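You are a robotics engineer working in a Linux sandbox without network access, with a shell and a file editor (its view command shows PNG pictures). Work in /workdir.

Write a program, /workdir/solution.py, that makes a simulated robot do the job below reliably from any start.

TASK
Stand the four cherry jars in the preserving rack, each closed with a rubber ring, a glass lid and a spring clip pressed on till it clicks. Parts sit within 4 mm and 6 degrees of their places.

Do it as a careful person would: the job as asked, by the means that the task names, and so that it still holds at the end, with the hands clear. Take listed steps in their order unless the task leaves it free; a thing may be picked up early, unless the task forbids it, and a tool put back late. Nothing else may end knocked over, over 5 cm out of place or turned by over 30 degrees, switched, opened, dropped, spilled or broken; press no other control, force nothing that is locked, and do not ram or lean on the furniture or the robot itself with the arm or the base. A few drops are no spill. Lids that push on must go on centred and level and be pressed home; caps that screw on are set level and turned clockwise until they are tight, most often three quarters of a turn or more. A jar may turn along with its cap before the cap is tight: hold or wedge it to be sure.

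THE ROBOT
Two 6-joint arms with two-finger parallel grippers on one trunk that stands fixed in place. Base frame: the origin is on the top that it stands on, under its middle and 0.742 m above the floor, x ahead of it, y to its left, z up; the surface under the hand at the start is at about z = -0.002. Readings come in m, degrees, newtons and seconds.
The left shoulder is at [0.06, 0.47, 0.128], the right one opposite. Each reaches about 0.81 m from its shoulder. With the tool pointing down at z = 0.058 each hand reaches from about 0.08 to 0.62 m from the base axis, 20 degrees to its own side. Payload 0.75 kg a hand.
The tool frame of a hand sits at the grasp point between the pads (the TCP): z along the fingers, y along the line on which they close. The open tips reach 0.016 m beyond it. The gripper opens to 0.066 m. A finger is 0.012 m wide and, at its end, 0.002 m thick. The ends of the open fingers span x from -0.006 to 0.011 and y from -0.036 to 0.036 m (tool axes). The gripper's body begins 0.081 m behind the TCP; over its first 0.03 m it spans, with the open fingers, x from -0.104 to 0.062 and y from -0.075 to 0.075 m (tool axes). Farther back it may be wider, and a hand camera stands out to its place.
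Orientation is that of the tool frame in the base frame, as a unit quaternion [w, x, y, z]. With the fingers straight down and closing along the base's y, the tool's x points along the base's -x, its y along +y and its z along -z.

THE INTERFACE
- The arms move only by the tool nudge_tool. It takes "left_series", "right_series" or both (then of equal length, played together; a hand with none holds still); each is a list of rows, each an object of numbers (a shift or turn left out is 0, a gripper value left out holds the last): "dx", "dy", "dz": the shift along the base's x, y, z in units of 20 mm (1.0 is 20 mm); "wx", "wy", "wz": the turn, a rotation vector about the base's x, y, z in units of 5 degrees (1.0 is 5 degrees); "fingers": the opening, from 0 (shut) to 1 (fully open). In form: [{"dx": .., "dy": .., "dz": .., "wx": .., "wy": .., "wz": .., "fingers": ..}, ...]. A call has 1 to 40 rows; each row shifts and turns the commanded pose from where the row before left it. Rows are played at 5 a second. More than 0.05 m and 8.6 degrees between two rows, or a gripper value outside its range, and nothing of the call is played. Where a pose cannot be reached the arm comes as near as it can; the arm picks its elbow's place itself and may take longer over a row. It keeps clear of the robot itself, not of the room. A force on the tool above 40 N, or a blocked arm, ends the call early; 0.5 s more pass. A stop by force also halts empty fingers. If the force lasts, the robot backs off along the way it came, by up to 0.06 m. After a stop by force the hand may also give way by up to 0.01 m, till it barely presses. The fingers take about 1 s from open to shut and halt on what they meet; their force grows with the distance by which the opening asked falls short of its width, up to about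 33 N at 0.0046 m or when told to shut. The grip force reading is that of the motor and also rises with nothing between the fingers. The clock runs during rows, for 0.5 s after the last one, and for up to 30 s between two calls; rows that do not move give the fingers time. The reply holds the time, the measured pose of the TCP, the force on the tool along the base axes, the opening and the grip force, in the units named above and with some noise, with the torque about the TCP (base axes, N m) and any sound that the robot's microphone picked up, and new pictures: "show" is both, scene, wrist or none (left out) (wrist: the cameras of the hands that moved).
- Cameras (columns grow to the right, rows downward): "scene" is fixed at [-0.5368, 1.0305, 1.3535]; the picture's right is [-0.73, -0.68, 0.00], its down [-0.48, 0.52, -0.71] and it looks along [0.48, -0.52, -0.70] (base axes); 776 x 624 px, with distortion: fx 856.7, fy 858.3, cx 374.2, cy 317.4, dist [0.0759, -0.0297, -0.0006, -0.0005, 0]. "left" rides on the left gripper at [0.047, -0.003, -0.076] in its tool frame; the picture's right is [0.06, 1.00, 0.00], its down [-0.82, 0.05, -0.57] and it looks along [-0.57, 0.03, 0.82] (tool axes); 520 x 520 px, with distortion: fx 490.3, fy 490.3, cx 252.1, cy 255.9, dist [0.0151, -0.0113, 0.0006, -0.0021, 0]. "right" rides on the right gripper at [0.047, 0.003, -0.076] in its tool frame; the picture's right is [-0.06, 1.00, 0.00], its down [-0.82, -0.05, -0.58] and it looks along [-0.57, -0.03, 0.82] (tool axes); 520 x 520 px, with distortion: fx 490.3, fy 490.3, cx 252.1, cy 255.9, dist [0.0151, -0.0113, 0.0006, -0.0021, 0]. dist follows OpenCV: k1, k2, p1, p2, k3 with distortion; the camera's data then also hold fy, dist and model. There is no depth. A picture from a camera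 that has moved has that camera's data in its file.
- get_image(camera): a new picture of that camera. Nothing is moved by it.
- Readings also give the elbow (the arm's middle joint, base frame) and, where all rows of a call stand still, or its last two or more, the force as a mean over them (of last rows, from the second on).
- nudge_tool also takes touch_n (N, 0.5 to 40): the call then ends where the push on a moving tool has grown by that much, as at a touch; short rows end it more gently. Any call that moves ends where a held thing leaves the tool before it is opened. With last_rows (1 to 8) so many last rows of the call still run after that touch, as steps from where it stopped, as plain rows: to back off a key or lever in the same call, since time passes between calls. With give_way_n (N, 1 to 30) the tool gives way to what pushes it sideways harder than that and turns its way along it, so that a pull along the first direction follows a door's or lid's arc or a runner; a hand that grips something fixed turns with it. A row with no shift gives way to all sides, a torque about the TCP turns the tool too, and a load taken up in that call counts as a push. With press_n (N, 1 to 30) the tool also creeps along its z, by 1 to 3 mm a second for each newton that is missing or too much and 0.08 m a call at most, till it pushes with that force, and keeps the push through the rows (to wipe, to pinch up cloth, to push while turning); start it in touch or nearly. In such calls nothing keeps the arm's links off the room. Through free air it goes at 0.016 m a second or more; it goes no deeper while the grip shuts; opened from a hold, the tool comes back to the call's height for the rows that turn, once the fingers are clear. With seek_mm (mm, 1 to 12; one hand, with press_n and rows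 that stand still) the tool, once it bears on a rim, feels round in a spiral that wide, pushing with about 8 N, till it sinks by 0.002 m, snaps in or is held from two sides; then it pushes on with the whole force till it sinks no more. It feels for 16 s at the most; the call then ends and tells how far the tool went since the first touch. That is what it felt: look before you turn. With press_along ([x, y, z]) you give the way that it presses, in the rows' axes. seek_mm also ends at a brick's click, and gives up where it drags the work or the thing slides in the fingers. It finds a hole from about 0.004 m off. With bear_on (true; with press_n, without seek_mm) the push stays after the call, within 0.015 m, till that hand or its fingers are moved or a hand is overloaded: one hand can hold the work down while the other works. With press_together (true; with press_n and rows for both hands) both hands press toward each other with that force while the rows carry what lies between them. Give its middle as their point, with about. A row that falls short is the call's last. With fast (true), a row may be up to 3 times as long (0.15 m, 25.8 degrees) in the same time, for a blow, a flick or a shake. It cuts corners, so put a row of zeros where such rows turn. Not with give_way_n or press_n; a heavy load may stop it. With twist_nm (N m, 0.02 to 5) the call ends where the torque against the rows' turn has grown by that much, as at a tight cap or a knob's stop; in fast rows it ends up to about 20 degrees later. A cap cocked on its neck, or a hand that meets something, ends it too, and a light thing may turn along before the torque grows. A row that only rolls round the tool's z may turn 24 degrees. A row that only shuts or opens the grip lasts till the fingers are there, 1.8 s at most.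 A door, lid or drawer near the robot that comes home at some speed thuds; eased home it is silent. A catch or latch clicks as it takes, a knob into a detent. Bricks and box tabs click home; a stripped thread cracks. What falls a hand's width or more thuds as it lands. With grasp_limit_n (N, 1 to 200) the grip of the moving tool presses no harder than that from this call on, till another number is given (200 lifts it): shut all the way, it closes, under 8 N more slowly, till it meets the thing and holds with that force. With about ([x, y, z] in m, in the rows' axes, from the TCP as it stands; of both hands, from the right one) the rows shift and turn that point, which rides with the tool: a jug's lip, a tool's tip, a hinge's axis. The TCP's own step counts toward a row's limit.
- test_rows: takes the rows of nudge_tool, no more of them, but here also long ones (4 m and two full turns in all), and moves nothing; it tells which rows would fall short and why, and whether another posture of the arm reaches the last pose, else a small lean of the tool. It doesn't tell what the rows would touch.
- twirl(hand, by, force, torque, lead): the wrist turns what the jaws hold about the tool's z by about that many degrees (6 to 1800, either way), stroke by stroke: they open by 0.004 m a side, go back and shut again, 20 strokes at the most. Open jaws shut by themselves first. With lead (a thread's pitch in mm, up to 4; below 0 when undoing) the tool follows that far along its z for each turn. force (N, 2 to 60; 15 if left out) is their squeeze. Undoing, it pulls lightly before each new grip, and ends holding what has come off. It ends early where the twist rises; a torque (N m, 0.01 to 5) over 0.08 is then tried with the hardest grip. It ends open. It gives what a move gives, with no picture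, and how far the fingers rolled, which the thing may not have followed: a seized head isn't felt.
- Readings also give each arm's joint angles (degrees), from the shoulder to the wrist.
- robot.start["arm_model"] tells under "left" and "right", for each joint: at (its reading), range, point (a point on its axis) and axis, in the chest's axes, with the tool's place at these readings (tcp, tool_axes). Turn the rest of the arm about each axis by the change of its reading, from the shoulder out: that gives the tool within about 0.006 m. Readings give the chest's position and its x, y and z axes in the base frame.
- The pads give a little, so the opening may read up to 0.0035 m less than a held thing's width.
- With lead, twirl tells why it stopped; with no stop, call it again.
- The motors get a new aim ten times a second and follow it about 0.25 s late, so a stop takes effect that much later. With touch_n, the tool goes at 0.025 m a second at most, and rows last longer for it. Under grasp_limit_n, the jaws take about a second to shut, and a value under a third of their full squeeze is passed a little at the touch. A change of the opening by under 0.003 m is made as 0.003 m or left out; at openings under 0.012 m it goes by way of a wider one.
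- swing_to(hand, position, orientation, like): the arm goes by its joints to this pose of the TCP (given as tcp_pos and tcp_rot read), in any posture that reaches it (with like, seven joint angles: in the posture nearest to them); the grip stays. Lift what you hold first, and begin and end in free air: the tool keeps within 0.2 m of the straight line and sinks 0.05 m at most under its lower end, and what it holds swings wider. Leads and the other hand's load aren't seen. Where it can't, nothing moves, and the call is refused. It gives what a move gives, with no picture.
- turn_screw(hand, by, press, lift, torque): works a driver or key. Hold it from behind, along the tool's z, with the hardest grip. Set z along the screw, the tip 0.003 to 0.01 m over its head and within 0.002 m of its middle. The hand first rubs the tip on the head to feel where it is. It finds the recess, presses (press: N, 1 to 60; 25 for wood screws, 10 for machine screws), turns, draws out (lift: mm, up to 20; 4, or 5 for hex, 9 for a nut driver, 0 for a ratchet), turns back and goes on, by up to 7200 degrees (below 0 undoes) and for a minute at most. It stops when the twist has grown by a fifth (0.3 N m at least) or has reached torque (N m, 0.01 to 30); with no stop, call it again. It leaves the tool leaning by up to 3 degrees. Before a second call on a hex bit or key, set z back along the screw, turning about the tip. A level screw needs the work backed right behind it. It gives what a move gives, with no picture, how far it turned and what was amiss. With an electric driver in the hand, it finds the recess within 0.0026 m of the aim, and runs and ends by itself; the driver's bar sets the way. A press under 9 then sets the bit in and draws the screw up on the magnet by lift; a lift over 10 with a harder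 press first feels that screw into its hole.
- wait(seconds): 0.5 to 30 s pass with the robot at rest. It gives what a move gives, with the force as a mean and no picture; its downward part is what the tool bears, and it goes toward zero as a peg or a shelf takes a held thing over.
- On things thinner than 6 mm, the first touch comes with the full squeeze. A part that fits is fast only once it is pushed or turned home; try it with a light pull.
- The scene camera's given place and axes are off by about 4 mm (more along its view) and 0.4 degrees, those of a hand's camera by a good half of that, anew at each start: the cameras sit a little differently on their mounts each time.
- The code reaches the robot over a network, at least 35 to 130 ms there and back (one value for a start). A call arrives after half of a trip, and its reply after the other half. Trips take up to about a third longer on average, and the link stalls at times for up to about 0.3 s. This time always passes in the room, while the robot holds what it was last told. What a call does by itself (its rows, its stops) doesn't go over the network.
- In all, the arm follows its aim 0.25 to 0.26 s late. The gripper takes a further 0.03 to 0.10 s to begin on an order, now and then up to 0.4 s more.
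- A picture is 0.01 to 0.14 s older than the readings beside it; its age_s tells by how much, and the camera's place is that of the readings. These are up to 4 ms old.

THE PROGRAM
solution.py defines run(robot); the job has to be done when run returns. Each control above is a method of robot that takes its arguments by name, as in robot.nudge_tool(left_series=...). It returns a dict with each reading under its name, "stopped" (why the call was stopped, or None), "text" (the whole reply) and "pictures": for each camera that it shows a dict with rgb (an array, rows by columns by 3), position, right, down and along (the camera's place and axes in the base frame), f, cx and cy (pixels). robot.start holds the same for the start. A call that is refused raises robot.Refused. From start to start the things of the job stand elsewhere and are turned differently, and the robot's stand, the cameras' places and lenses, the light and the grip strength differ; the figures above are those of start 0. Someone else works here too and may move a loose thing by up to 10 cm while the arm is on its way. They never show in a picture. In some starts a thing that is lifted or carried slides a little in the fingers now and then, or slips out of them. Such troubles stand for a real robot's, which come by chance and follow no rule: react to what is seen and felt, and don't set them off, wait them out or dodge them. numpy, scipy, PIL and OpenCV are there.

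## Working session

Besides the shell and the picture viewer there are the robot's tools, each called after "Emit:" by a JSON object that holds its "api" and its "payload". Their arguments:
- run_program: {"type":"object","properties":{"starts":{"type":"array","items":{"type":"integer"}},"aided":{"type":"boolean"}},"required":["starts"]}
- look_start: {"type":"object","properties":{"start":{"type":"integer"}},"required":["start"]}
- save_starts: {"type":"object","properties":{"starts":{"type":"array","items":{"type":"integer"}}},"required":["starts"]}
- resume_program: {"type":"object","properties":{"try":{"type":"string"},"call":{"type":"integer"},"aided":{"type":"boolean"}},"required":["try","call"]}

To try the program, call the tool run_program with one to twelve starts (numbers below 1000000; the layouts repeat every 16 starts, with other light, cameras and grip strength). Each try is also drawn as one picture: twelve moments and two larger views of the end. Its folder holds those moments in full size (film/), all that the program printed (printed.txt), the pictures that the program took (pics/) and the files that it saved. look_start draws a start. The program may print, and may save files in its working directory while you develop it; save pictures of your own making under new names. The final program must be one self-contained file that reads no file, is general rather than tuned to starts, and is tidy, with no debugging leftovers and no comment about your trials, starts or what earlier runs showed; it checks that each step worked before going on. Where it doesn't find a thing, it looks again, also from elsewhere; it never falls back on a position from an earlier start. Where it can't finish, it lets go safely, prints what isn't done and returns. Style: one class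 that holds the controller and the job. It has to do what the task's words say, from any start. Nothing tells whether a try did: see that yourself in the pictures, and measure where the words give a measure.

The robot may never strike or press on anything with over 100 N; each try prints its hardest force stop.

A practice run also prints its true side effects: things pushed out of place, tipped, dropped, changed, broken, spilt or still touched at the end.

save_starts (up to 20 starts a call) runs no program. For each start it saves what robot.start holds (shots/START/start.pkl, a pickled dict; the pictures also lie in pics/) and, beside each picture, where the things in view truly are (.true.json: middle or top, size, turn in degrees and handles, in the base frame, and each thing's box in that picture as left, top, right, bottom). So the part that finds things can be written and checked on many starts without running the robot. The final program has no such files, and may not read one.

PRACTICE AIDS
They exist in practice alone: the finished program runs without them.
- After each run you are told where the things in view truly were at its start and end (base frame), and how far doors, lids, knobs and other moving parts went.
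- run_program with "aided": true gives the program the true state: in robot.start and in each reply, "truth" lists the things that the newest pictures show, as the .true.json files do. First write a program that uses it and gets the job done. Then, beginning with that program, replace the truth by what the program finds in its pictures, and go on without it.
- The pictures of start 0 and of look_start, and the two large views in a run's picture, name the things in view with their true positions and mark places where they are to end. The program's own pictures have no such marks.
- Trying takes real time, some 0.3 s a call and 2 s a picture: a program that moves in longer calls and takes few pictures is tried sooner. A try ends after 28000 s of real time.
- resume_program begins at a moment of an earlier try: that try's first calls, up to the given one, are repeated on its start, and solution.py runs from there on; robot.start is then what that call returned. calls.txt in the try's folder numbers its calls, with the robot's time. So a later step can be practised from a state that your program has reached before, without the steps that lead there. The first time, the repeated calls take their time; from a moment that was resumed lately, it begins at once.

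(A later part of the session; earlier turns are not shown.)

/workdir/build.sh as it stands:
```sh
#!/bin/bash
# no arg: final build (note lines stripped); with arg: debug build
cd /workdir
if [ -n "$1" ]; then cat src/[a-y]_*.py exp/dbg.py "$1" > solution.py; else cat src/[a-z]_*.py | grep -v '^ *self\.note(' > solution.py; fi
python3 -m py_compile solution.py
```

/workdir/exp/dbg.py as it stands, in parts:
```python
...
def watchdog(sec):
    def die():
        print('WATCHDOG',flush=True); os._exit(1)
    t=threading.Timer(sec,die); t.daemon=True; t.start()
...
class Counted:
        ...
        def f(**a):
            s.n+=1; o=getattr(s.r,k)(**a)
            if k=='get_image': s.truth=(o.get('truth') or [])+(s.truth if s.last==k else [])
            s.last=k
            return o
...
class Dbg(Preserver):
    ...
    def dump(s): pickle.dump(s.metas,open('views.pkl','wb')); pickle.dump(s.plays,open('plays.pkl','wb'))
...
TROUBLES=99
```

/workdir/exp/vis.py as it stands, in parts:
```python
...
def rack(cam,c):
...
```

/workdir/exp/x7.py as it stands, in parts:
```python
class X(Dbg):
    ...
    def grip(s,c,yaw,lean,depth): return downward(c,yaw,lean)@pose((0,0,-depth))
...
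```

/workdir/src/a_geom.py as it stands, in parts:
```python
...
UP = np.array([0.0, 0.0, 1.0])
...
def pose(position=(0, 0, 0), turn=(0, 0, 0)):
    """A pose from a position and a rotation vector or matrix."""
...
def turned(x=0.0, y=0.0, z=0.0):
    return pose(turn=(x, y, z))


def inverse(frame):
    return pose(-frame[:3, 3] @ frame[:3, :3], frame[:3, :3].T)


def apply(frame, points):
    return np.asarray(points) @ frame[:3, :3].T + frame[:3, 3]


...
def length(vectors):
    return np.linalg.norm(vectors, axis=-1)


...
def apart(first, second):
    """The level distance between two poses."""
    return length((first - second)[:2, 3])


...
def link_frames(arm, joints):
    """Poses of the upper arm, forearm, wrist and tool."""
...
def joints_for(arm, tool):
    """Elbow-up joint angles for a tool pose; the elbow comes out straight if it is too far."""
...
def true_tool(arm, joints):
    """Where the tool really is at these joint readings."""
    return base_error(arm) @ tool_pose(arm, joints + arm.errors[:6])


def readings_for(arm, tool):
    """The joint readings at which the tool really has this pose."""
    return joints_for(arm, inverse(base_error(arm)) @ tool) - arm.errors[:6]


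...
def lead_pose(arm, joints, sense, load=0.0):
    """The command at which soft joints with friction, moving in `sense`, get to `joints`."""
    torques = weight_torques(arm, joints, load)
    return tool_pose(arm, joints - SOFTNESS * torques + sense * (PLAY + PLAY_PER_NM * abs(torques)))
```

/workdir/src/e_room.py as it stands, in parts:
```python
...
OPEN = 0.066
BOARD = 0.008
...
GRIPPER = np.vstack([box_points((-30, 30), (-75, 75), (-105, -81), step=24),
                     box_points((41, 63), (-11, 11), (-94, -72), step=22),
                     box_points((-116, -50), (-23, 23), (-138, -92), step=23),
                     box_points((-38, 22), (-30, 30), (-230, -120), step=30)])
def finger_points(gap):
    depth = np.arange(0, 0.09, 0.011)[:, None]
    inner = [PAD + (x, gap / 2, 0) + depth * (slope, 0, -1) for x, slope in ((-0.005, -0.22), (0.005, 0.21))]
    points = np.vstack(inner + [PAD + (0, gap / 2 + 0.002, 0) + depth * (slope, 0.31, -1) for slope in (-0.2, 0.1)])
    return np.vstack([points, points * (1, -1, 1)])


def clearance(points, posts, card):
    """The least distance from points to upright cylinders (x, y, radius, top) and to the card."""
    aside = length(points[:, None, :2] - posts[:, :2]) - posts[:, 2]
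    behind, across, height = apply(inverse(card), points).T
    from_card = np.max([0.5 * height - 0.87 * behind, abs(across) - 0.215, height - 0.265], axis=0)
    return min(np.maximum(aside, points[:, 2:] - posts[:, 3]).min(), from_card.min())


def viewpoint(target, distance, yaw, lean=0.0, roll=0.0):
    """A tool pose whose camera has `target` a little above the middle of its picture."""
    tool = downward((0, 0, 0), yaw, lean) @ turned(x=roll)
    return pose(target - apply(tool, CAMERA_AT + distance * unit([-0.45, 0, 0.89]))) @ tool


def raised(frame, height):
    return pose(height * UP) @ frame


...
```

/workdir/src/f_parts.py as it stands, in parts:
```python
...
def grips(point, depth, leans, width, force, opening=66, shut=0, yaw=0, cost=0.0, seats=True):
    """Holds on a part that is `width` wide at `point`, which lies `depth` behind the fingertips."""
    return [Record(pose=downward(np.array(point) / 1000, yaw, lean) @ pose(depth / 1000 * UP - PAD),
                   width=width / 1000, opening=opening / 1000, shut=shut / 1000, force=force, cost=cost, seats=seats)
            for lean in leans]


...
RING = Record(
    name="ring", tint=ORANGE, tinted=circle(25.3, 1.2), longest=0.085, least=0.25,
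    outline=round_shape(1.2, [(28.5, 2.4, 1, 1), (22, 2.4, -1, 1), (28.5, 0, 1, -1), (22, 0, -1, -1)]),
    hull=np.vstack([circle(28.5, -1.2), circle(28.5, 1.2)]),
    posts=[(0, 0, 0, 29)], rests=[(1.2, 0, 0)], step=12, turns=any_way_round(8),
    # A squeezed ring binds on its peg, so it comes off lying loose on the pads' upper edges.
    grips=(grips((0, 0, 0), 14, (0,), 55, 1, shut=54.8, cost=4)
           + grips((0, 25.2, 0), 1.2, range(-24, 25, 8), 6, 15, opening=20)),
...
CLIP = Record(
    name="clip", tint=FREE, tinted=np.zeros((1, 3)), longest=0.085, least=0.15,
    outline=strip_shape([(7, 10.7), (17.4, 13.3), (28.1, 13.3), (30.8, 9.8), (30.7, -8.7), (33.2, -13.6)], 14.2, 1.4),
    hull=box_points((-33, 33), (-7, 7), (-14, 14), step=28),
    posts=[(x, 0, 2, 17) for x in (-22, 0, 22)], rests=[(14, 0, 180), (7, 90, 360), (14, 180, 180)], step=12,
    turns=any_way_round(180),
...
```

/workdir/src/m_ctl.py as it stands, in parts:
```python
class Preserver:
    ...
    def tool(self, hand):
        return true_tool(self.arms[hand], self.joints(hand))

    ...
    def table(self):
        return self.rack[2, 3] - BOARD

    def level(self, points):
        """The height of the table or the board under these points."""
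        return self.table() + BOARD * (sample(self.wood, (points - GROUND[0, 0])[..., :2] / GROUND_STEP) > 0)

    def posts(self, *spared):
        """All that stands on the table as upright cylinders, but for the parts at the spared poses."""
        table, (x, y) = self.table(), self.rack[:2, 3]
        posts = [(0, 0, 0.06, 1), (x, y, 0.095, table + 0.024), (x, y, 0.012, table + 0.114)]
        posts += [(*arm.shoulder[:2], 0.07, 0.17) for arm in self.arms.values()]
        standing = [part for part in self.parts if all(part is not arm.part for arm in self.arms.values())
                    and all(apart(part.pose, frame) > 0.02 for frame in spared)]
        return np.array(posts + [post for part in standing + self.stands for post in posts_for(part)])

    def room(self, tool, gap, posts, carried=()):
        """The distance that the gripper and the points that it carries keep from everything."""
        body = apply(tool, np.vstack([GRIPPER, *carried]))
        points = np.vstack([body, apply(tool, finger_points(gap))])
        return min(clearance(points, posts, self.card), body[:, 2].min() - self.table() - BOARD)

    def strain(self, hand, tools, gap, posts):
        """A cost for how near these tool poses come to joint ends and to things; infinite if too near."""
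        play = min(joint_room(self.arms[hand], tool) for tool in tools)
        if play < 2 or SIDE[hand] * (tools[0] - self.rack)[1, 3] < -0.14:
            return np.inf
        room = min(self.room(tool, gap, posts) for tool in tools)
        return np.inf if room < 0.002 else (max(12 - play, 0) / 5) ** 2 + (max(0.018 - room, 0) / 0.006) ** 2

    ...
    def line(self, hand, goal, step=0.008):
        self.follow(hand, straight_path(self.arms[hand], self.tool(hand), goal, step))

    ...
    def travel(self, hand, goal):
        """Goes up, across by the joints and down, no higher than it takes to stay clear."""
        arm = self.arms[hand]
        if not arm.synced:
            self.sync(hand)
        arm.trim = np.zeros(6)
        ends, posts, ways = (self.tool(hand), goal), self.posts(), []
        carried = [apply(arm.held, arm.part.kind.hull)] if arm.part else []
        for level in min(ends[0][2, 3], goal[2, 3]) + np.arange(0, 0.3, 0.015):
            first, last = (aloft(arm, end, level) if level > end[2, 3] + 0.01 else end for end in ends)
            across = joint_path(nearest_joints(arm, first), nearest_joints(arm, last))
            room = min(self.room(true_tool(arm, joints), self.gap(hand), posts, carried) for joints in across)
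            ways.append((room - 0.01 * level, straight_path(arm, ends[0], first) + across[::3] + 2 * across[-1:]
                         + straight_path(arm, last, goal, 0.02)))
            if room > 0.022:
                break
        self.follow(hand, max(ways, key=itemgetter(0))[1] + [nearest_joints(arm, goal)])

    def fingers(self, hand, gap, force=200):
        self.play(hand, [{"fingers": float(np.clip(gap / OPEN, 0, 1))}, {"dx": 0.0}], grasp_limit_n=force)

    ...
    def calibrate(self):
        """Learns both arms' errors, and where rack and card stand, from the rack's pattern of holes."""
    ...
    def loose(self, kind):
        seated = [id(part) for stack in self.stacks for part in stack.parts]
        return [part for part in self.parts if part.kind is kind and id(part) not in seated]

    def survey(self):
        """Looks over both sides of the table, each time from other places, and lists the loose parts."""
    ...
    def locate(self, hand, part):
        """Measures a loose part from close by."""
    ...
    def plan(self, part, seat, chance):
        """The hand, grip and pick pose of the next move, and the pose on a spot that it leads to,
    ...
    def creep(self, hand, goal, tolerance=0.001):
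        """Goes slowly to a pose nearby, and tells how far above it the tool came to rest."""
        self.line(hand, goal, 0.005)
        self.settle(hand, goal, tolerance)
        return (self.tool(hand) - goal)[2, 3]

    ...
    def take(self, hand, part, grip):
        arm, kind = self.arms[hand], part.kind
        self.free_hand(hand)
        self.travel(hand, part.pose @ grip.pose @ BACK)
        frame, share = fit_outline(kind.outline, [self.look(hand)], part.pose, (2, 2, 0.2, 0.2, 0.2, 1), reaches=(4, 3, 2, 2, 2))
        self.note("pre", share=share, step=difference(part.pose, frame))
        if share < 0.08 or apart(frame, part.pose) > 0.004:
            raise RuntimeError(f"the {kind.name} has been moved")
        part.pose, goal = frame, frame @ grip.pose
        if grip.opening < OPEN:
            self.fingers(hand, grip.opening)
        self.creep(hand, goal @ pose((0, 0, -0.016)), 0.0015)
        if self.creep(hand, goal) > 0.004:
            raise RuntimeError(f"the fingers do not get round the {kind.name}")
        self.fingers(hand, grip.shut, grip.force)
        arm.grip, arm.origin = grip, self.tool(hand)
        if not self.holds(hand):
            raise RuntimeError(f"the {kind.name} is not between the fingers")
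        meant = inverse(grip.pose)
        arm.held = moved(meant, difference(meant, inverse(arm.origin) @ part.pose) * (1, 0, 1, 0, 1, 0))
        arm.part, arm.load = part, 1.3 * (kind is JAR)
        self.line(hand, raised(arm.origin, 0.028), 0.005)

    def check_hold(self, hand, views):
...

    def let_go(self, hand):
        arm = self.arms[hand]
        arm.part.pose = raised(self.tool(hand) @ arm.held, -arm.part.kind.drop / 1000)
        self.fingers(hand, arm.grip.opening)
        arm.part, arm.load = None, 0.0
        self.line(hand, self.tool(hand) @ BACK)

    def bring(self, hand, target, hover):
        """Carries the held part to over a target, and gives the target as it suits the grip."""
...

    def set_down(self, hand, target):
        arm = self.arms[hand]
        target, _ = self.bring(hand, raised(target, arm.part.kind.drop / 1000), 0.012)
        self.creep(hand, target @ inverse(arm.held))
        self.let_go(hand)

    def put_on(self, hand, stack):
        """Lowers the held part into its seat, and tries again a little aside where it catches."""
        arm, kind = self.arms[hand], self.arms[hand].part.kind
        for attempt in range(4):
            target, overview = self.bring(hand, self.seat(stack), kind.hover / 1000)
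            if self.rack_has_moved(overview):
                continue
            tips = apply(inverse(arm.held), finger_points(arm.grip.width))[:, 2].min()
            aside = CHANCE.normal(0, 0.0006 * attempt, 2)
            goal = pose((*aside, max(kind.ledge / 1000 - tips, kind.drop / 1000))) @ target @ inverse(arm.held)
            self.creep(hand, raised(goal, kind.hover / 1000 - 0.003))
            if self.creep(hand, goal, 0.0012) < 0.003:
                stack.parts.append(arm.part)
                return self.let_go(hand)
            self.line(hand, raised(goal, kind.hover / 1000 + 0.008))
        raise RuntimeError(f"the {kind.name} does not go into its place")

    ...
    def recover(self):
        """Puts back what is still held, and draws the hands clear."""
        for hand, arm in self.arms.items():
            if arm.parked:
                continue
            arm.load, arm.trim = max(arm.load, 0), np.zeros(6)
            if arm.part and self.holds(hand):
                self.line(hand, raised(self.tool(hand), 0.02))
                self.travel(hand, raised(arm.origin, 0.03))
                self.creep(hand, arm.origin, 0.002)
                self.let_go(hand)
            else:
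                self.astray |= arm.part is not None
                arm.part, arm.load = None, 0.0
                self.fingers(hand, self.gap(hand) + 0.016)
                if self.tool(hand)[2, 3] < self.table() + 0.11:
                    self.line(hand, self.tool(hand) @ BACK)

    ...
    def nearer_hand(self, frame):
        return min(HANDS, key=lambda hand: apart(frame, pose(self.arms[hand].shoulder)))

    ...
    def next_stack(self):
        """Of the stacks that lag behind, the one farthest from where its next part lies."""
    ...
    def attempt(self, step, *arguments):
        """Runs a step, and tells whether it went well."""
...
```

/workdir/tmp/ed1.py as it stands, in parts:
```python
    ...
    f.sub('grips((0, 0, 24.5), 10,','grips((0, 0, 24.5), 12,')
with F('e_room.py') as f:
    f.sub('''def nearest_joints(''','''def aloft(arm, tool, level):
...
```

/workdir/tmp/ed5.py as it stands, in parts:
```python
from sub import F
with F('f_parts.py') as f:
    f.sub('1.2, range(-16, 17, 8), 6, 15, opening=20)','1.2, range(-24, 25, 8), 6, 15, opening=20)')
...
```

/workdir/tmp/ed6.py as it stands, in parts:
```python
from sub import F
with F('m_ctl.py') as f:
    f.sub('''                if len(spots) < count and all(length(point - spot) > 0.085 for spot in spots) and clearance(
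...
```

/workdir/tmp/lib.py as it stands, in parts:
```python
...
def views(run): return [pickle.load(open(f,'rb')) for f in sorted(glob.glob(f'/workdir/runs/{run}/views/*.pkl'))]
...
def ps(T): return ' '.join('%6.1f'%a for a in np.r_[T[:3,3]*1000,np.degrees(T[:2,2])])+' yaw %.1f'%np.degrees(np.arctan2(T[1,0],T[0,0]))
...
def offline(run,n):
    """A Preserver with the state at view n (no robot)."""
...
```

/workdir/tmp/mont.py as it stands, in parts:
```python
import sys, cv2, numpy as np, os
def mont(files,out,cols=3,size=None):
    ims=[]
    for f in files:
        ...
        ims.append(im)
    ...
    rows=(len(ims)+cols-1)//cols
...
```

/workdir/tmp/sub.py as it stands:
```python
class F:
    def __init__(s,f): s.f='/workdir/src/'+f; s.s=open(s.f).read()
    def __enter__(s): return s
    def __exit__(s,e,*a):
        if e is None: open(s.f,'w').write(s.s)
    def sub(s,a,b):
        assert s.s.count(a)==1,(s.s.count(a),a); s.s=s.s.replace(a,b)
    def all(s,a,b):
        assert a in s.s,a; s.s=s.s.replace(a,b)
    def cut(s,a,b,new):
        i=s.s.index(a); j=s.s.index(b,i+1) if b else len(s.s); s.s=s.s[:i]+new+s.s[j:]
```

```bash
cd /workdir/tmp && cat > sc4.py <<'EOF'
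from lib import *
s,m=offline('021_start1',41); M=pickle.load(open('../runs/021_start1/views.pkl','rb'))
P0=np.vstack([GRIPPER,finger_points(OPEN)])
def own(a,T):
    q=readings_for(a,T); q=joints_for(a,lead_pose(a,q,0)); U,_,_,T=link_frames(a,q); P=apply(T,P0)
    A=(P-a.shoulder*(1,1,0))*1000; B=apply(inverse(U),P)*1000
    d=abs(A)-(87,75,77); d1=length(np.maximum(d,0))-17.5
    d2=length(B-np.clip(B[...,2:],0,300)*UP)-50
    return np.round([d1.min(),d2.min()])
a=s.arms['right']; ring=min(s.loose(RING),key=lambda p:p.pose[1,3]); print(ps(ring.pose))
for v in (41,58,61,78): print(own(a,M[v].tool@pose((0,0,.04))))
g=grips((0,0,0),15,(0,),57,1)[0]
for y in range(-180,180,15):
    T=pose(ring.pose[:3,3],(0,0,y))@g.pose; print(y,own(a,T),readings_for(a,T).round()[5],end=' | ')
s,m=offline('020_start9',254); P=pickle.load(open('../runs/020_start9/plays.pkl','rb'))
EOF
python3 sc4.py
```

```text
 172.0 -339.7   19.9   -1.7   -1.6 yaw -0.0
[-7. 47.]
[-8. 46.]
[-6. 46.]
[-2. 53.]
-180 [-1. 53.] -132.0 | -165 [11. 30.] -147.0 | -150 [18. 10.] -162.0 | -135 [17.  9.] -178.0 | -120 [17.  7.] 167.0 | -105 [17. 20.] 152.0 | -90 [19. 48.] 136.0 | -75 [ 9. 48.] 121.0 | -60 [ 2. 47.] 106.0 | -45 [-6. 53.] 91.0 | -30 [-2. 50.] 76.0 | -15 [-5. 51.] 61.0 | 0 [ 7. 60.] 46.0 | 15 [15. 76.] 31.0 | 30 [11. 70.] 17.0 | 45 [ 3. 70.] 2.0 | 60 [ 3. 70.] -13.0 | 75 [ 2. 73.] -27.0 | 90 [ 8. 66.] -42.0 | 105 [13. 53.] -57.0 | 120 [ 8. 49.] -72.0 | 135 [-1. 54.] -87.0 | 150 [-5. 50.] -102.0 | 165 [-6. 47.] -117.0 | 
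```

```bash
cd /workdir/tmp && cat > ed7.py <<'EOF'
from sub import F
with F('e_room.py') as f:
    f.sub('''def viewpoint(''','''def own_room(arm, tool, points):
    """The least distance from points on the tool to the arm's own foot and upper arm."""
    upper, _, _, tool = link_frames(arm, readings_for(arm, tool))
    points = apply(tool, points)
    foot, limb = abs(points - arm.shoulder * (1, 1, 0)) - (0.087, 0.075, 0.077), apply(inverse(upper), points)
    return min(length(foot.clip(0)).min() - 0.018, length(limb - limb[:, 2:].clip(0, 0.3) * UP).min() - 0.05)


def viewpoint(''')
with F('f_parts.py') as f:
    f.sub('grips((0, 0, 0), 14, (0,), 55, 1, shut=54.8, cost=4)','grips((0, 0, 0), 15.2, (0,), 55, 200, shut=55, cost=4)')
with F('m_ctl.py') as f:
    f.sub('''        posts += [(*arm.shoulder[:2], 0.07, 0.17) for arm in self.arms.values()]
''','')
    f.cut('    def room(','    def strain(','''    def room(self, hand, tool, gap, posts, carried=()):
        """The distance that the gripper and the points that it carries keep from everything."""
        body = np.vstack([GRIPPER, *carried])
        whole = np.vstack([body, finger_points(gap)])
        return min(clearance(apply(tool, whole), posts, self.card), own_room(self.arms[hand], tool, whole),
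                   apply(tool, body)[:, 2].min() - self.table() - BOARD)

''')
    f.sub('self.room(tool, gap, posts)','self.room(hand, tool, gap, posts)')
    f.sub('self.room(true_tool(arm, joints)','self.room(hand, true_tool(arm, joints)')
    f.sub('''        self.line(hand, raised(arm.origin, 0.028), 0.005)
''','''        for height in (0.004, 0.008, 0.012, 0.028):
            if grip.shut and self.state[hand + "_finger_force"] > 2:
                raise RuntimeError(f"the {kind.name} is squeezed")
            self.line(hand, raised(arm.origin, height), 0.005)
''')
    f.sub('if self.creep(hand, goal) > 0.004:','if self.creep(hand, goal, 0.0008) > 0.004:')
    f.cut('    def let_go(','        self.fingers(hand, arm.grip.opening)','''    def let_go(self, hand, frame):
        arm = self.arms[hand]
        arm.part.pose = frame
''')
    f.cut('    def set_down(','    def put_on(','''    def set_down(self, hand, target):
        arm = self.arms[hand]
        target, _ = self.bring(hand, target, 0.012 + arm.part.kind.drop / 1000)
        goal = target @ inverse(arm.held)
        tips = apply(goal, finger_points(arm.grip.opening))
        self.creep(hand, raised(goal, max((self.level(tips) - tips[:, 2]).max() + 0.001, 0)))
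        self.let_go(hand, target)

''')
    f.sub('return self.let_go(hand)','return self.let_go(hand, target)')
    f.sub('''                self.line(hand, raised(self.tool(hand), 0.02))
                self.travel(hand, raised(arm.origin, 0.03))
                self.creep(hand, arm.origin, 0.002)
                self.let_go(hand)
''','''                if apart(self.tool(hand), arm.origin) > 0.005:
                    self.line(hand, raised(self.tool(hand), 0.02))
                    self.travel(hand, raised(arm.origin, 0.03))
                self.creep(hand, arm.origin, 0.002)
                self.let_go(hand, arm.part.pose)
''')
EOF
python3 ed7.py; cd ..; cat > exp/c1.py <<'EOF'
LIMIT=1100; TROUBLES=6
def tumble(s,part,seat):
    hand=s.nearer_hand(part.pose); s.locate(hand,part)
    hand,grip,part.pose,spot=s.plan(part,seat,part.fails)
    if spot is None: part.done=True; return
    s.take(hand,part,grip); s.set_down(hand,spot)
def run(robot):
    watchdog(2000); s=Dbg(robot)
    try:
        s.calibrate(); s.survey(); k=s.next_stack()
        for _ in range(14):
            if k.clicked: break
            if not s.attempt(s.advance,k): k.failures+=1; s.attempt(s.recover)
        for part,k in zip(s.loose(CLIP),s.stacks[1:]):
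            part.done=False; part.fails=0
            for _ in range(5):
                if not part.done and not s.attempt(tumble,s,part,raised(s.rack@k.collar@turned(z=90),0.07)): part.fails+=1; s.attempt(s.recover)
    except Exception: traceback.print_exc(file=sys.stdout)
    s.dump(); print('cpu',round(time.process_time()),os.getcwd())
EOF
./build.sh exp/c1.py; cd tmp; cat p1.py; time OMP_NUM_THREADS=1 python3 p1.py 0 2>&1 | tail -30 | cut -c1-200
```

```text
from lib import *
class P(Preserver):
    def note(s,*a,**k): s.last=(a,k); a[0]=="survey" and print(*a)
for st in map(int,sys.argv[1:]):
    s=P(Record(start=start(st))); tr=truths(st); r=[t for t in tr if 'rack' in t['name']][0]
    s.rack=pose((*r['centre'][:2],r['foot_top_z'][0]+0.008),(0,0,(r['yaw']+45)%90-45))
    if os.path.exists(f'../runs/010_start{st}'):
        v=V(f'010_start{st}'); s.rack=v[0].rack0
        s.card=candidates(CARD,v[:20],[s.rack[:3,3]+(x,y,-0.008) for x in (0.14,0.22) for y in (-0.08,0,0.08)])[0][1]
        it=iter(v[20:]); s.travel=s.park=s.free_hand=lambda *a:None
        def look(h):
            x=next(it); votes=wood_votes(x,GROUND+s.rack[2,3]*UP); s.wood+=0.4*(votes-abs(votes)*s.wood); return x
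        s.look=look; t=time.time(); s.survey(); print(st,'survey',round(time.time()-t))
    else: continue
    for _ in range(40):
        k=s.next_stack()
        if k is None: break
        if len(k.parts)==4: k.clicked=True; continue
        kind=KINDS[len(k.parts)]; part=min(s.loose(kind),key=lambda p:p.rank); t=time.time()
        s.wood[length(GROUND[...,:2]-part.pose[:2,3])<0.04]=ndimage.grey_closing(s.wood,25)[length(GROUND[...,:2]-part.pose[:2,3])<0.04]
        try: h,g,T,spot=s.plan(part,s.seat(k),0)
        except RuntimeError as e: print('   FAIL',e,ps(part.pose),k.collar[:2,3]); spot=None
        else: print('  ',*s.last[0][1:],np.round(s.last[1]['cost'],1),s.last[1]['goals'],ps(part.pose),'->',k.collar[:2,3]*1000 if spot is None else ps(spot),'%.1fs'%(time.time()-t)) if spot is not None and sum(s.last[1]["cost"])>19 or spot is None and sum(s.last[1]["cost"])>5.5 else 0
        if spot is None: part.pose=s.seat(k); k.parts.append(part)
        else: part.pose=spot; part.rank=-1
survey jar 0.34@381,346/0 0.34@329,239/0 0.17@400,539/1 0.15@428,270/0
survey ring 0.56@278,-334/3 0.53@260,-138/2 0.50@355,-129/2 0.46@270,-236/1
survey lid 0.44@403,-276/1 0.40@447,-101/0 0.36@303,-188/0 0.31@496,-230/0
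survey clip 0.31@183,214/89 0.30@159,312/179 0.29@209,513/180 0.24@275,507/87 0.11@362,-370/174 0.10@145,-565/89
0 survey 21
   ring right 0 [ 4.9 17.  12. ] 9  355.0 -129.3   23.7   -1.5   -0.1 yaw 0.0 ->  176.0  -64.0    0.2    0.0    0.0 yaw 0.0 6.8s
   ring right 0 [ 5.  17.  12.8] 9  260.3 -138.3   24.1   -1.4   -0.7 yaw -0.0 ->  268.0  -44.0    0.2    0.0    0.0 yaw 0.0 7.0s
   ring right 0 [ 5.2 17.  12. ] 9  269.8 -236.4   24.0   -0.9   -0.4 yaw -0.0 ->  160.0  -84.0    0.2    0.0    0.0 yaw 0.0 6.6s
   ring right 0 [4.9 4.1 0. ] 1  278.5 -334.2   24.8   -2.7    0.0 yaw 0.0 -> [-43. -43.] 0.9s
   clip left 23 [ 7.5  1.  27.6] 193  159.1  312.1   11.7   -0.3    0.8 yaw -80.1 ->  228.0  324.0   14.0  -49.6  -28.6 yaw -60.0 5.7s
   clip left 16 [ 5.5  1.  27.6] 193  208.7  512.8   14.6   -0.4    0.0 yaw 7.9 ->  308.0  444.0   14.0   -0.0   57.3 yaw -180.0 5.6s
real	1m28.312s
user	1m28.179s
sys	0m0.331s
```

Emit:
{"api": "run_program", "payload": {"starts": [0,5,1,9], "aided": true}}

```text
start 0: the program ran to its end; ended at 809 s after 396 calls; force stops 3, the hardest at 45 N; side effects: none; picture: runs/023_start0/film.png
truly, at the start (base frame, m): preserving rack middle [0.376, 0.057, 0.055], turned -76.0 degrees; cherry jar middle [0.427, 0.266, 0.043], turned -85.0 degrees; rubber ring middle [0.256, -0.14, 0.023], turned -85.0 degrees; glass lid middle [0.491, -0.234, 0.012], turned -49.0 degrees; cherry jar middle [0.382, 0.342, 0.043], turned 75.0 degrees; rubber ring middle [0.265, -0.238, 0.023], turned -85.0 degrees; glass lid middle [0.299, -0.191, 0.012], turned -178.0 degrees; cherry jar middle [0.405, 0.537, 0.035], turned 118.0 degrees; rubber ring middle [0.273, -0.335, 0.023], turned -85.0 degrees; glass lid middle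 [0.443, -0.105, 0.012], turned -37.0 degrees; cherry jar middle [0.329, 0.236, 0.043], turned 140.0 degrees; rubber ring middle [0.351, -0.132, 0.023], turned -85.0 degrees; glass lid middle [0.398, -0.279, 0.012], turned 107.0 degrees; spring clip middle [0.212, 0.511, 0.012], turned -173.0 degrees; spring clip middle [0.183, 0.212, 0.011], turned -13.0 degrees; spring clip middle [0.159, 0.311, 0.012], turned -81.0 degrees
truly, at the end (base frame, m): preserving rack middle [0.376, 0.057, 0.055], turned -76.0 degrees; cherry jar middle [0.428, 0.267, 0.043], turned -85.0 degrees; rubber ring middle [0.256, -0.14, 0.023], turned -85.0 degrees; glass lid middle [0.491, -0.234, 0.012], turned -49.0 degrees; cherry jar middle [0.383, 0.343, 0.043], turned 75.0 degrees; rubber ring middle [0.265, -0.238, 0.023], turned -85.0 degrees; glass lid middle [0.299, -0.19, 0.012], turned -178.0 degrees; cherry jar middle [0.405, 0.537, 0.035], turned 118.0 degrees; rubber ring middle [0.273, -0.335, 0.023], turned -85.0 degrees; glass lid middle [0.429, 0.026, 0.079], turned 67.0 degrees; cherry jar middle [0.43, 0.025, 0.043], turned -114.0 degrees; rubber ring middle [0.43, 0.026, 0.071], turned -76.0 degrees; glass lid middle [0.398, -0.279, 0.012], turned 107.0 degrees; spring clip middle [0.212, 0.511, 0.012], turned -173.0 degrees; spring clip middle [0.183, 0.224, 0.011], turned -19.0 degrees; spring clip middle [0.093, 0.184, 0.005], turned 57.0 degrees
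475 s: the fingers do not get round the clip
476 s: stopped in row 1 (left hand): the force on the tool passed its limit at 45 N (the readings are from after the stop); the commanded pose is now the measured one
563 s: stopped in row 2 (left hand): the force on the tool passed its limit at 43 N (the readings are from after the stop); the commanded pose is now the measured one
742 s: stopped in row 1 (left hand): the force on the tool passed its limit at 40 N (the readings are from after the stop); the commanded pose is now the measured one
774 s: the fingers do not get round the clip
806 s: the fingers do not get round the clip
cpu 113 /workdir/runs/023_start0

start 5: the program ran to its end; ended at 878 s after 417 calls; force stops 0; side effects: none; picture: runs/023_start5/film.png
truly, at the start (base frame, m): preserving rack middle [0.333, -0.02, 0.055], turned -93.0 degrees; cherry jar middle [0.436, 0.161, 0.042], turned -127.0 degrees; rubber ring middle [0.238, -0.197, 0.023], turned -93.0 degrees; glass lid middle [0.442, -0.44, 0.012], turned -172.0 degrees; cherry jar middle [0.501, 0.253, 0.042], turned 13.0 degrees; rubber ring middle [0.233, -0.294, 0.023], turned -93.0 degrees; glass lid middle [0.422, -0.305, 0.012], turned -93.0 degrees; cherry jar middle [0.378, 0.358, 0.042], turned -162.0 degrees; rubber ring middle [0.227, -0.392, 0.023], turned -93.0 degrees; glass lid middle [0.412, -0.172, 0.012], turned -99.0 degrees; cherry jar middle [0.354, 0.161, 0.042], turned -93.0 degrees; rubber ring middle [0.333, -0.202, 0.023], turned -93.0 degrees; glass lid middle [0.295, -0.293, 0.012], turned 132.0 degrees; spring clip middle [0.237, 0.43, 0.012], turned 178.0 degrees; spring clip middle [0.092, 0.162, 0.005], turned -22.0 degrees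; spring clip middle [0.255, 0.135, 0.013], turned -89.0 degrees
truly, at the end (base frame, m): preserving rack middle [0.333, -0.019, 0.055], turned -93.0 degrees; cherry jar middle [0.436, 0.161, 0.042], turned -127.0 degrees; rubber ring middle [0.238, -0.197, 0.023], turned -93.0 degrees; glass lid middle [0.442, -0.44, 0.012], turned -172.0 degrees; cherry jar middle [0.501, 0.253, 0.042], turned 13.0 degrees; rubber ring middle [0.233, -0.294, 0.023], turned -93.0 degrees; glass lid middle [0.422, -0.305, 0.012], turned -93.0 degrees; cherry jar middle [0.378, 0.358, 0.042], turned -162.0 degrees; rubber ring middle [0.227, -0.392, 0.023], turned -93.0 degrees; glass lid middle [0.373, -0.065, 0.078], turned 49.0 degrees; cherry jar middle [0.374, -0.065, 0.042], turned 24.0 degrees; rubber ring middle [0.374, -0.065, 0.071], turned 58.0 degrees; glass lid middle [0.295, -0.293, 0.012], turned 132.0 degrees; spring clip middle [0.278, 0.304, 0.02], turned -91.0 degrees; spring clip middle [0.154, 0.011, 0.012], turned -32.0 degrees; spring clip middle [0.374, -0.065, 0.075], turned 88.0 degrees
cpu 105 /workdir/runs/023_start5

start 1: the program ran to its end; ended at 917 s after 397 calls; force stops 1, the hardest at 44 N; side effects: none; picture: runs/023_start1/film.png
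truly, at the start (base frame, m): preserving rack middle [0.336, 0.047, 0.051], turned -93.0 degrees; cherry jar middle [0.419, 0.205, 0.038], turned 54.0 degrees; rubber ring middle [0.174, -0.14, 0.019], turned -89.0 degrees; glass lid middle [0.411, -0.244, 0.008], turned -30.0 degrees; cherry jar middle [0.296, 0.441, 0.038], turned -26.0 degrees; rubber ring middle [0.175, -0.238, 0.019], turned -89.0 degrees; glass lid middle [0.283, -0.201, 0.008], turned 162.0 degrees; cherry jar middle [0.297, 0.309, 0.038], turned 174.0 degrees; rubber ring middle [0.176, -0.336, 0.019], turned -89.0 degrees; glass lid middle [0.364, -0.138, 0.008], turned -89.0 degrees; cherry jar middle [0.335, 0.207, 0.038], turned 86.0 degrees; rubber ring middle [0.269, -0.139, 0.019], turned -89.0 degrees; glass lid middle [0.344, -0.358, 0.008], turned 116.0 degrees; spring clip middle [0.201, 0.405, 0.009], turned -20.0 degrees; spring clip middle [0.031, 0.283, 0.001], turned -143.0 degrees; spring clip middle [0.212, 0.273, 0.009], turned 7.0 degrees
truly, at the end (base frame, m): preserving rack middle [0.336, 0.047, 0.051], turned -93.0 degrees; cherry jar middle [0.419, 0.205, 0.038], turned 54.0 degrees; rubber ring middle [0.174, -0.14, 0.019], turned -89.0 degrees; glass lid middle [0.411, -0.244, 0.008], turned -30.0 degrees; cherry jar middle [0.296, 0.441, 0.038], turned -26.0 degrees; rubber ring middle [0.175, -0.238, 0.019], turned -89.0 degrees; glass lid middle [0.283, -0.201, 0.008], turned 162.0 degrees; cherry jar middle [0.297, 0.309, 0.038], turned 174.0 degrees; rubber ring middle [0.176, -0.336, 0.019], turned -89.0 degrees; glass lid middle [0.376, 0.003, 0.074], turned -46.0 degrees; cherry jar middle [0.377, 0.002, 0.038], turned -141.0 degrees; rubber ring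 middle [0.376, 0.002, 0.067], turned 39.0 degrees; glass lid middle [0.344, -0.358, 0.008], turned 116.0 degrees; spring clip middle [0.377, 0.002, 0.071], turned 87.0 degrees; spring clip middle [0.031, 0.283, 0.001], turned -143.0 degrees; spring clip middle [0.213, 0.273, 0.009], turned 7.0 degrees
434 s: stopped in row 1 (left hand): the force on the tool passed its limit at 44 N (the readings are from after the stop); the commanded pose is now the measured one
793 s: a pose was out of reach
822 s: a pose was out of reach
852 s: a pose was out of reach
883 s: a pose was out of reach
914 s: a pose was out of reach
cpu 134 /workdir/runs/023_start1

start 9: the program ran to its end; ended at 794 s after 368 calls; force stops 6, the hardest at 44 N; side effects: none; picture: runs/023_start9/film.png
truly, at the start (base frame, m): preserving rack middle [0.334, 0.03, 0.056], turned -91.0 degrees; cherry jar middle [0.444, 0.179, 0.043], turned 9.0 degrees; rubber ring middle [0.246, -0.15, 0.024], turned -91.0 degrees; glass lid middle [0.44, -0.426, 0.005], turned -50.0 degrees; cherry jar middle [0.42, 0.312, 0.043], turned 3.0 degrees; rubber ring middle [0.245, -0.248, 0.024], turned -91.0 degrees; glass lid middle [0.353, -0.261, 0.013], turned -110.0 degrees; cherry jar middle [0.405, 0.514, 0.026], turned -13.0 degrees; rubber ring middle [0.244, -0.346, 0.024], turned -91.0 degrees; glass lid middle [0.403, -0.159, 0.013], turned -43.0 degrees; cherry jar middle [0.328, 0.21, 0.043], turned -97.0 degrees; rubber ring middle [0.341, -0.152, 0.024], turned -91.0 degrees; glass lid middle [0.328, -0.412, 0.01], turned -177.0 degrees; spring clip middle [0.231, 0.418, 0.014], turned 146.0 degrees; spring clip middle [0.231, 0.299, 0.014], turned 74.0 degrees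; spring clip middle [0.146, 0.197, 0.006], turned -134.0 degrees
truly, at the end (base frame, m): preserving rack middle [0.334, 0.03, 0.056], turned -91.0 degrees; cherry jar middle [0.444, 0.178, 0.043], turned 9.0 degrees; rubber ring middle [0.246, -0.15, 0.024], turned -91.0 degrees; glass lid middle [0.44, -0.426, 0.005], turned -50.0 degrees; cherry jar middle [0.42, 0.312, 0.043], turned 3.0 degrees; rubber ring middle [0.245, -0.248, 0.024], turned -91.0 degrees; glass lid middle [0.353, -0.261, 0.013], turned -110.0 degrees; cherry jar middle [0.405, 0.514, 0.026], turned -13.0 degrees; rubber ring middle [0.244, -0.346, 0.024], turned -91.0 degrees; glass lid middle [0.377, -0.012, 0.079], turned -90.0 degrees; cherry jar middle [0.377, -0.012, 0.043], turned 21.0 degrees; rubber ring middle [0.377, -0.011, 0.072], turned 175.0 degrees; spring clip middle [0.243, 0.407, 0.014], turned 147.0 degrees; spring clip middle [0.231, 0.299, 0.014], turned 75.0 degrees; spring clip middle [0.377, -0.012, 0.075], turned 89.0 degrees; spring clip middle [0.313, 0.328, 0.014], turned 60.0 degrees
605 s: stopped in row 1 (left hand): the force on the tool passed its limit at 40 N (the readings are from after the stop); the commanded pose is now the measured one
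639 s: stopped in row 1 (left hand): the force on the tool passed its limit at 42 N (the readings are from after the stop); the commanded pose is now the measured one
675 s: stopped in row 1 (left hand): the force on the tool passed its limit at 40 N (the readings are from after the stop); the commanded pose is now the measured one
714 s: stopped in row 1 (left hand): the force on the tool passed its limit at 40 N (the readings are from after the stop); the commanded pose is now the measured one
753 s: stopped in row 1 (left hand): the force on the tool passed its limit at 43 N (the readings are from after the stop); the commanded pose is now the measured one
791 s: stopped in row 1 (left hand): the force on the tool passed its limit at 44 N (the readings are from after the stop); the commanded pose is now the measured one
cpu 103 /workdir/runs/023_start9
```

```bash
cd /workdir; W=190 ./lg 023_start5 380 900 "creep\|pre share"; echo; W=200 ./lg 023_start9 580 645; echo; W=220 ./lg 023_start1 410 440; W=220 ./lg 023_start1 780 795
```

```text
 391 c175 v64 held lid s0.39 step=[0.3 -0.2 0.2 0.1 0.1 0] before=0.39 step0=[0.3 -0.2 0.1] (369.4 -61.6 101.1 t0.3 y162) TRUE d[-3.6 3.4 0.1] t0 y48
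 398 c181 v64 fingers let_go 66.0 0.1 [0.4 0.1 -0.8]
 410 c186 v66 sits lid s0.40 sc0.23 off=[0.4 -0.4 2.6] (369.6 -60.8 78.4 t2.6 y87) TRUE d[-3.4 4.2 0.4] t0 y48
 423 c191 v68 sits lid s0.45 sc0.27 off=[0.1 0.1 0.1] (370.5 -60.8 78.9 t0.1 y87) TRUE d[-2.5 4.2 0.9] t0 y48
 431 c195 v70 locate clip sc0.40 (251.5 139.1 13.2 t89.9 y-89) TRUE d[-3.5 4.1 0.2] t90 y-89
 431 c195 v70 plan clip left 12 cost=[1.1 2.6 13.2] goals=193 (316.0 172.0 20.4 t0.0 y-90) 
 456 c206 v71 fingers take 2.6 20.0 [-1.1 -0.2 -0.6]
 468 c213 v73 held clip s0.06 step=[4.0 0 0.1 0 15.1 0] before=0.00 step0=[0 0 0] (312.8 170.5 38.5 t15.1 y-90) TRUE d[-6.2 3.5 -6.5] t2 y90
 472 c216 v73 fingers let_go 21.6 0.0 [0.6 0.3 -1.5]
 484 c222 v75 locate clip sc0.45 (312.8 171.3 19.9 t0.9 y-91) TRUE d[-3.2 4.3 -0.1] t0 y89
 484 c222 v75 plan clip left 6 cost=[0.3 0.9 0] goals=1 (370.5 -60.8 76.3 t0.0 y87) 
 498 c230 v76 fingers take 13.0 18.7 [-0.3 -0.2 0.2]
 507 c237 v78 held clip s0.35 step=[-0.5 0.1 0.4 0.3 -0.4 0.3] before=0.34 step0=[-0.3 0.1 0] (369.2 -62.8 116.4 t0.7 y-93) TRUE d[-2.8 3.2 0.4] t2 y87
 517 c245 v78 fingers let_go 30.2 0.0 [-0.9 1.0 -0.4]
 528 c251 v80 sits clip s0.50 sc0.26 off=[0.5 -0.1 1.8] (370.3 -61.3 76.2 t0.3 y89) TRUE d[-2.7 3.7 0.2] t0 y88
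 535 c253 v80 fingers press 0.0 23.5 [-0.4 -0.3 -0.2]
 546 c259 v80 push 8 False step=[0.4 -0.2 1.9 0.2 -0.1 -0.3] force=[-0.2 -0.6 8.6] 
 547 c260 v80 push 12 False step=[0.2 -0.4 1.8 0.1 0 -0.2] force=[-1.5 -3.0 9.2] 
 548 c261 v80 push 16 False step=[0.1 -0.3 1.8 0.1 0 0] force=[0.5 0.1 14.5] 
 548 c262 v80 push 20 False step=[0.2 -0.2 1.6 0.3 0 -0.1] force=[-1.1 -3.7 17.6] 
 550 c263 v80 TEXT right follow line (374.3 -61.8 104.3 t179.8 y-180) ['heard: snap']
 550 c263 v80 push 24 True step=[0.2 -0.5 0.6 -0.1 0.1 0.1] force=[-2.5 -5.7 18.2] 
 562 c270 v82 sits clip s0.47 sc0.28 off=[0.2 -1.7 1.5] (370.5 -60.8 74.6 t0.3 y88) TRUE d[-3.5 4.2 -0.4] t0 y88
 578 c275 v84 locate clip sc0.29 (231.3 433.9 13.2 t179.6 y-2) TRUE d[-5.7 3.9 1.2] t180 y178
 578 c275 v84 plan clip left 23 cost=[5.9 1.0 28.8] goals=193 (268.0 364.0 13.4 t90.0 y-180) 
 600 c281 v85 fingers take 2.6 20.0 [-0.8 0.7 -0.7]
 612 c288 v87 held clip s0.51 step=[1.3 0 0.7 0.2 -0.3 -0.8] before=0.21 step0=[0.4 0 0] (267.3 365.6 34.4 t90.4 y1) TRUE d[-4.7 3.6 1.4] t90 y1
 616 c291 v87 fingers let_go 22.4 0.1 [0 0 -0.1]
 630 c297 v89 locate clip sc0.41 (268.2 364.0 13.6 t90.3 y-179) TRUE d[-3.8 4.0 0.6] t90 y0
 630 c297 v89 plan clip left 12 cost=[1.0 2.6 13.2] goals=193 (276.0 308.0 20.4 t0.0 y-90) 
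 658 c310 v90 fingers take 3.1 20.8 [-1.9 0.2 -1.1]
 671 c317 v92 held clip s0.04 step=[-1.7 0 -0.9 0 0.6 0] before=0.01 step0=[0 0 0] (274.6 307.3 41.6 t0.4 y-90) TRUE d[-5.4 3.3 -0.4] t1 y-91
 676 c321 v92 fingers let_go 21.6 0.0 [0.7 -2.2 1.1]
 689 c327 v94 locate clip sc0.41 (274.0 308.5 20.0 t0.8 y-90) TRUE d[-4.0 3.5 0] t0 y-91
 689 c327 v94 plan clip left 6 cost=[0.3 0.9 0] goals=1 (370.6 -60.8 76.4 t0.0 y87) 
 696 c331 v96 locate clip sc0.34 (413.3 423.3 5.1 t90.1 y173) TRUE d[135.3 118.3 -14.9] t0 y-91
 696 c331 v96 plan clip left 19 cost=[1.1 6.4 12.0] goals=193 (168.0 296.0 12.4 t0.0 y-30) 
 722 c341 v97 fingers take 2.6 18.3 [-0.2 1.2 -0.8]
 736 c348 v99 held clip s0.00 step=[0.7 0 0.3 0 -0.2 0] before=0.00 step0=[0 0 0] (165.2 296.4 32.2 t0.5 y150) TRUE d[-112.8 -8.6 12.2] t0 y-91
 742 c353 v99 fingers let_go 22.1 0.0 [0.1 0.4 0.4]
 756 c359 v101 locate clip sc0.35 (165.0 298.8 12.3 t0.4 y147) TRUE d[-113.0 -5.2 -7.7] t0 y-91
 756 c359 v101 plan clip left 4 cost=[0 0 0] goals=1 (289.3 29.6 76.4 t0.0 y87) 
 766 c363 v103 locate clip sc0.40 (88.3 165.3 5.0 t88.6 y-22) TRUE d[-3.7 3.3 0] t90 y-22
 766 c363 v103 plan clip left 18 cost=[0 0 31.4] goals=193 (100.0 176.0 5.4 t90.0 y-120) 
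 792 c371 v104 fingers take 2.3 20.5 [0.2 0.3 -1.0]
 801 c378 v106 held clip s0.53 step=[-0.3 -0.2 1.9 -0.2 -1.5 0.4] before=0.36 step0=[0.4 -0.2 0] (98.7 175.6 22.3 t91.7 y60) TRUE d[-2.3 3.6 -0.7] t91 y-121
 807 c383 v106 fingers let_go 22.4 0.0 [-0.1 0.2 -0.4]
 818 c389 v108 locate clip sc0.38 (99.7 175.5 5.3 t90.7 y59) TRUE d[-3.3 3.5 0.3] t90 y-122
 818 c389 v108 plan clip left 12 cost=[1.3 6.4 12.0] goals=193 (148.0 12.0 12.4 t0.0 y-30) 
 847 c400 v109 fingers take 2.6 19.8 [-1.4 0.4 -0.6]
 860 c407 v111 held clip s0.07 step=[3.5 0 0.1 0 15.1 0] before=0.00 step0=[-0.1 0 0] (147.2 13.0 29.1 t14.5 y150) TRUE d[-2.8 6.0 -6.9] t2 y-30
 865 c411 v111 fingers let_go 21.6 0.0 [0 0 0]
 878 c417 v113 locate clip sc0.29 (150.8 13.9 11.9 t0.3 y148) TRUE d[-3.2 2.9 -0.1] t0 y-32
 878 c417 v113 plan clip right 4 cost=[0 0 0] goals=1 (284.7 -56.2 76.4 t0.0 y87) 

 586 c279 v84 locate clip sc0.33 (232.3 419.4 12.9 t89.1 y147) TRUE d[1.3 1.4 -1.1] t90 y146
 586 c279 v84 plan clip left 19 cost=[1.4 2.6 12.2] goals=193 (356.0 412.0 20.2 t0.0 y60) 
 597 c281 v85 pre s0.71 step=[0.1 0 0 0 0 0] 
 601 c283 v85 creep take 1 [0.8 -1.2 1.0] F [0.5 0.6 1.6]
 605 c287 v85 TEXT left follow line (213.8 442.5 28.1 t144.8 y-124) ['stops so far: 1, the hardest at 40 N', 'stopped in row 1 (left hand): the force on the tool passed its limit at 40 N (the readings
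 605 c287 v85 TROUBLE stopped in row 1 (left hand): the force on the tool passed its limit at 40 N (the readings are from after the stop)
 607 c288 v85 TEXT left recover attempt (213.4 442.3 28.5 t144.6 y-124) ['stops so far: 1, the hardest at 40 N']
 608 c289 v85 TEXT left follow line (226.2 461.4 62.4 t144.8 y-124) ['stops so far: 1, the hardest at 40 N']
 610 c290 v85 TEXT left free_hand close_views (226.5 461.5 62.8 t144.9 y-124) ['stops so far: 1, the hardest at 40 N']
 616 c292 v85 TEXT left follow travel (225.4 459.8 117.2 t154.4 y164) ['stops so far: 1, the hardest at 40 N']
 620 c294 v86 TEXT left follow travel (206.0 387.1 116.9 t154.8 y163) ['stops so far: 1, the hardest at 40 N']
 620 c295 v87 locate clip sc0.42 (235.4 416.3 12.6 t89.9 y147) TRUE d[1.4 1.3 -1.4] t90 y147
 620 c295 v87 plan clip left 19 cost=[1.5 3.2 12.8] goals=193 (356.0 412.0 20.2 t0.0 y-30) 
 633 c296 v87 TEXT left follow travel (227.4 460.2 56.6 t144.2 y-123) ['stops so far: 1, the hardest at 40 N']
 633 c297 v88 pre s0.73 step=[0 0 0 0 0 -0.1] 
 635 c298 v88 TEXT left take tumble (227.6 459.6 56.0 t143.8 y-123) ['stops so far: 1, the hardest at 40 N']
 637 c299 v88 TEXT left follow line (219.6 447.9 36.4 t144.0 y-123) ['stops so far: 1, the hardest at 40 N']
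 637 c299 v88 creep take 1 [0.1 0.3 -0.9] F [1.5 0.4 1.2]
 638 c300 v88 TEXT left follow line (217.1 440.9 28.2 t143.9 y-124) ['stops so far: 1, the hardest at 40 N']
 639 c301 v88 TEXT left follow line (216.6 439.9 28.1 t144.1 y-123) ['stops so far: 2, the hardest at 42 N', 'stopped in row 1 (left hand): the force on the tool passed its limit at 42 N (the readings
 639 c301 v88 TROUBLE stopped in row 1 (left hand): the force on the tool passed its limit at 42 N (the readings are from after the stop)
 641 c302 v88 TEXT left recover attempt (216.1 439.7 28.5 t143.9 y-124) ['stops so far: 2, the hardest at 42 N']
 643 c303 v88 TEXT left follow line (229.7 458.2 61.0 t144.2 y-124) ['stops so far: 2, the hardest at 42 N']
 644 c304 v88 TEXT left free_hand close_views (229.9 459.4 61.6 t144.3 y-124) ['stops so far: 2, the hardest at 42 N']

 415 c186 v70 locate clip sc0.45 (214.1 268.8 8.0 t89.2 y6) TRUE d[2.1 -4.2 -1.0] t90 y7
 415 c186 v70 plan clip left 12 cost=[0.9 3.4 12.2] goals=193 (368.0 264.0 15.7 t0.0 y-60) 
 426 c188 v71 pre s0.68 step=[-0.2 0 0 0 0 0.1] 
 429 c190 v71 creep take 1 [-1.1 -0.2 1.1] F [0 -0.5 1.6]
 434 c195 v71 TEXT left follow line (183.7 255.8 23.8 t145.3 y96) ['stops so far: 1, the hardest at 44 N', 'stopped in row 1 (left hand): the force on the tool passed its limit at 44 N (the readings are from after the st
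 434 c195 v71 TROUBLE stopped in row 1 (left hand): the force on the tool passed its limit at 44 N (the readings are from after the stop)
 435 c196 v71 TEXT left recover attempt (183.1 255.8 24.0 t145.1 y96) ['stops so far: 1, the hardest at 44 N']
 437 c197 v71 TEXT left follow line (187.3 231.4 59.7 t146.1 y96) ['stops so far: 1, the hardest at 44 N']
 438 c198 v71 TEXT left free_hand close_views (186.5 230.8 61.1 t145.9 y96) ['stops so far: 1, the hardest at 44 N']
 793 c363 v104 TEXT left follow travel (-12.4 286.7 83.2 t142.3 y-53) ["left hand out of reach, approached as far as the arm can: row 31 (row 31: the arm would meet the robot's body; short by 0.012 m and 0.0 degrees)", '
 793 c363 v104 TROUBLE a pose was out of reach 
 794 c364 v104 TEXT left recover attempt (-12.4 286.7 83.2 t142.4 y-53) ['stops so far: 1, the hardest at 44 N']
```

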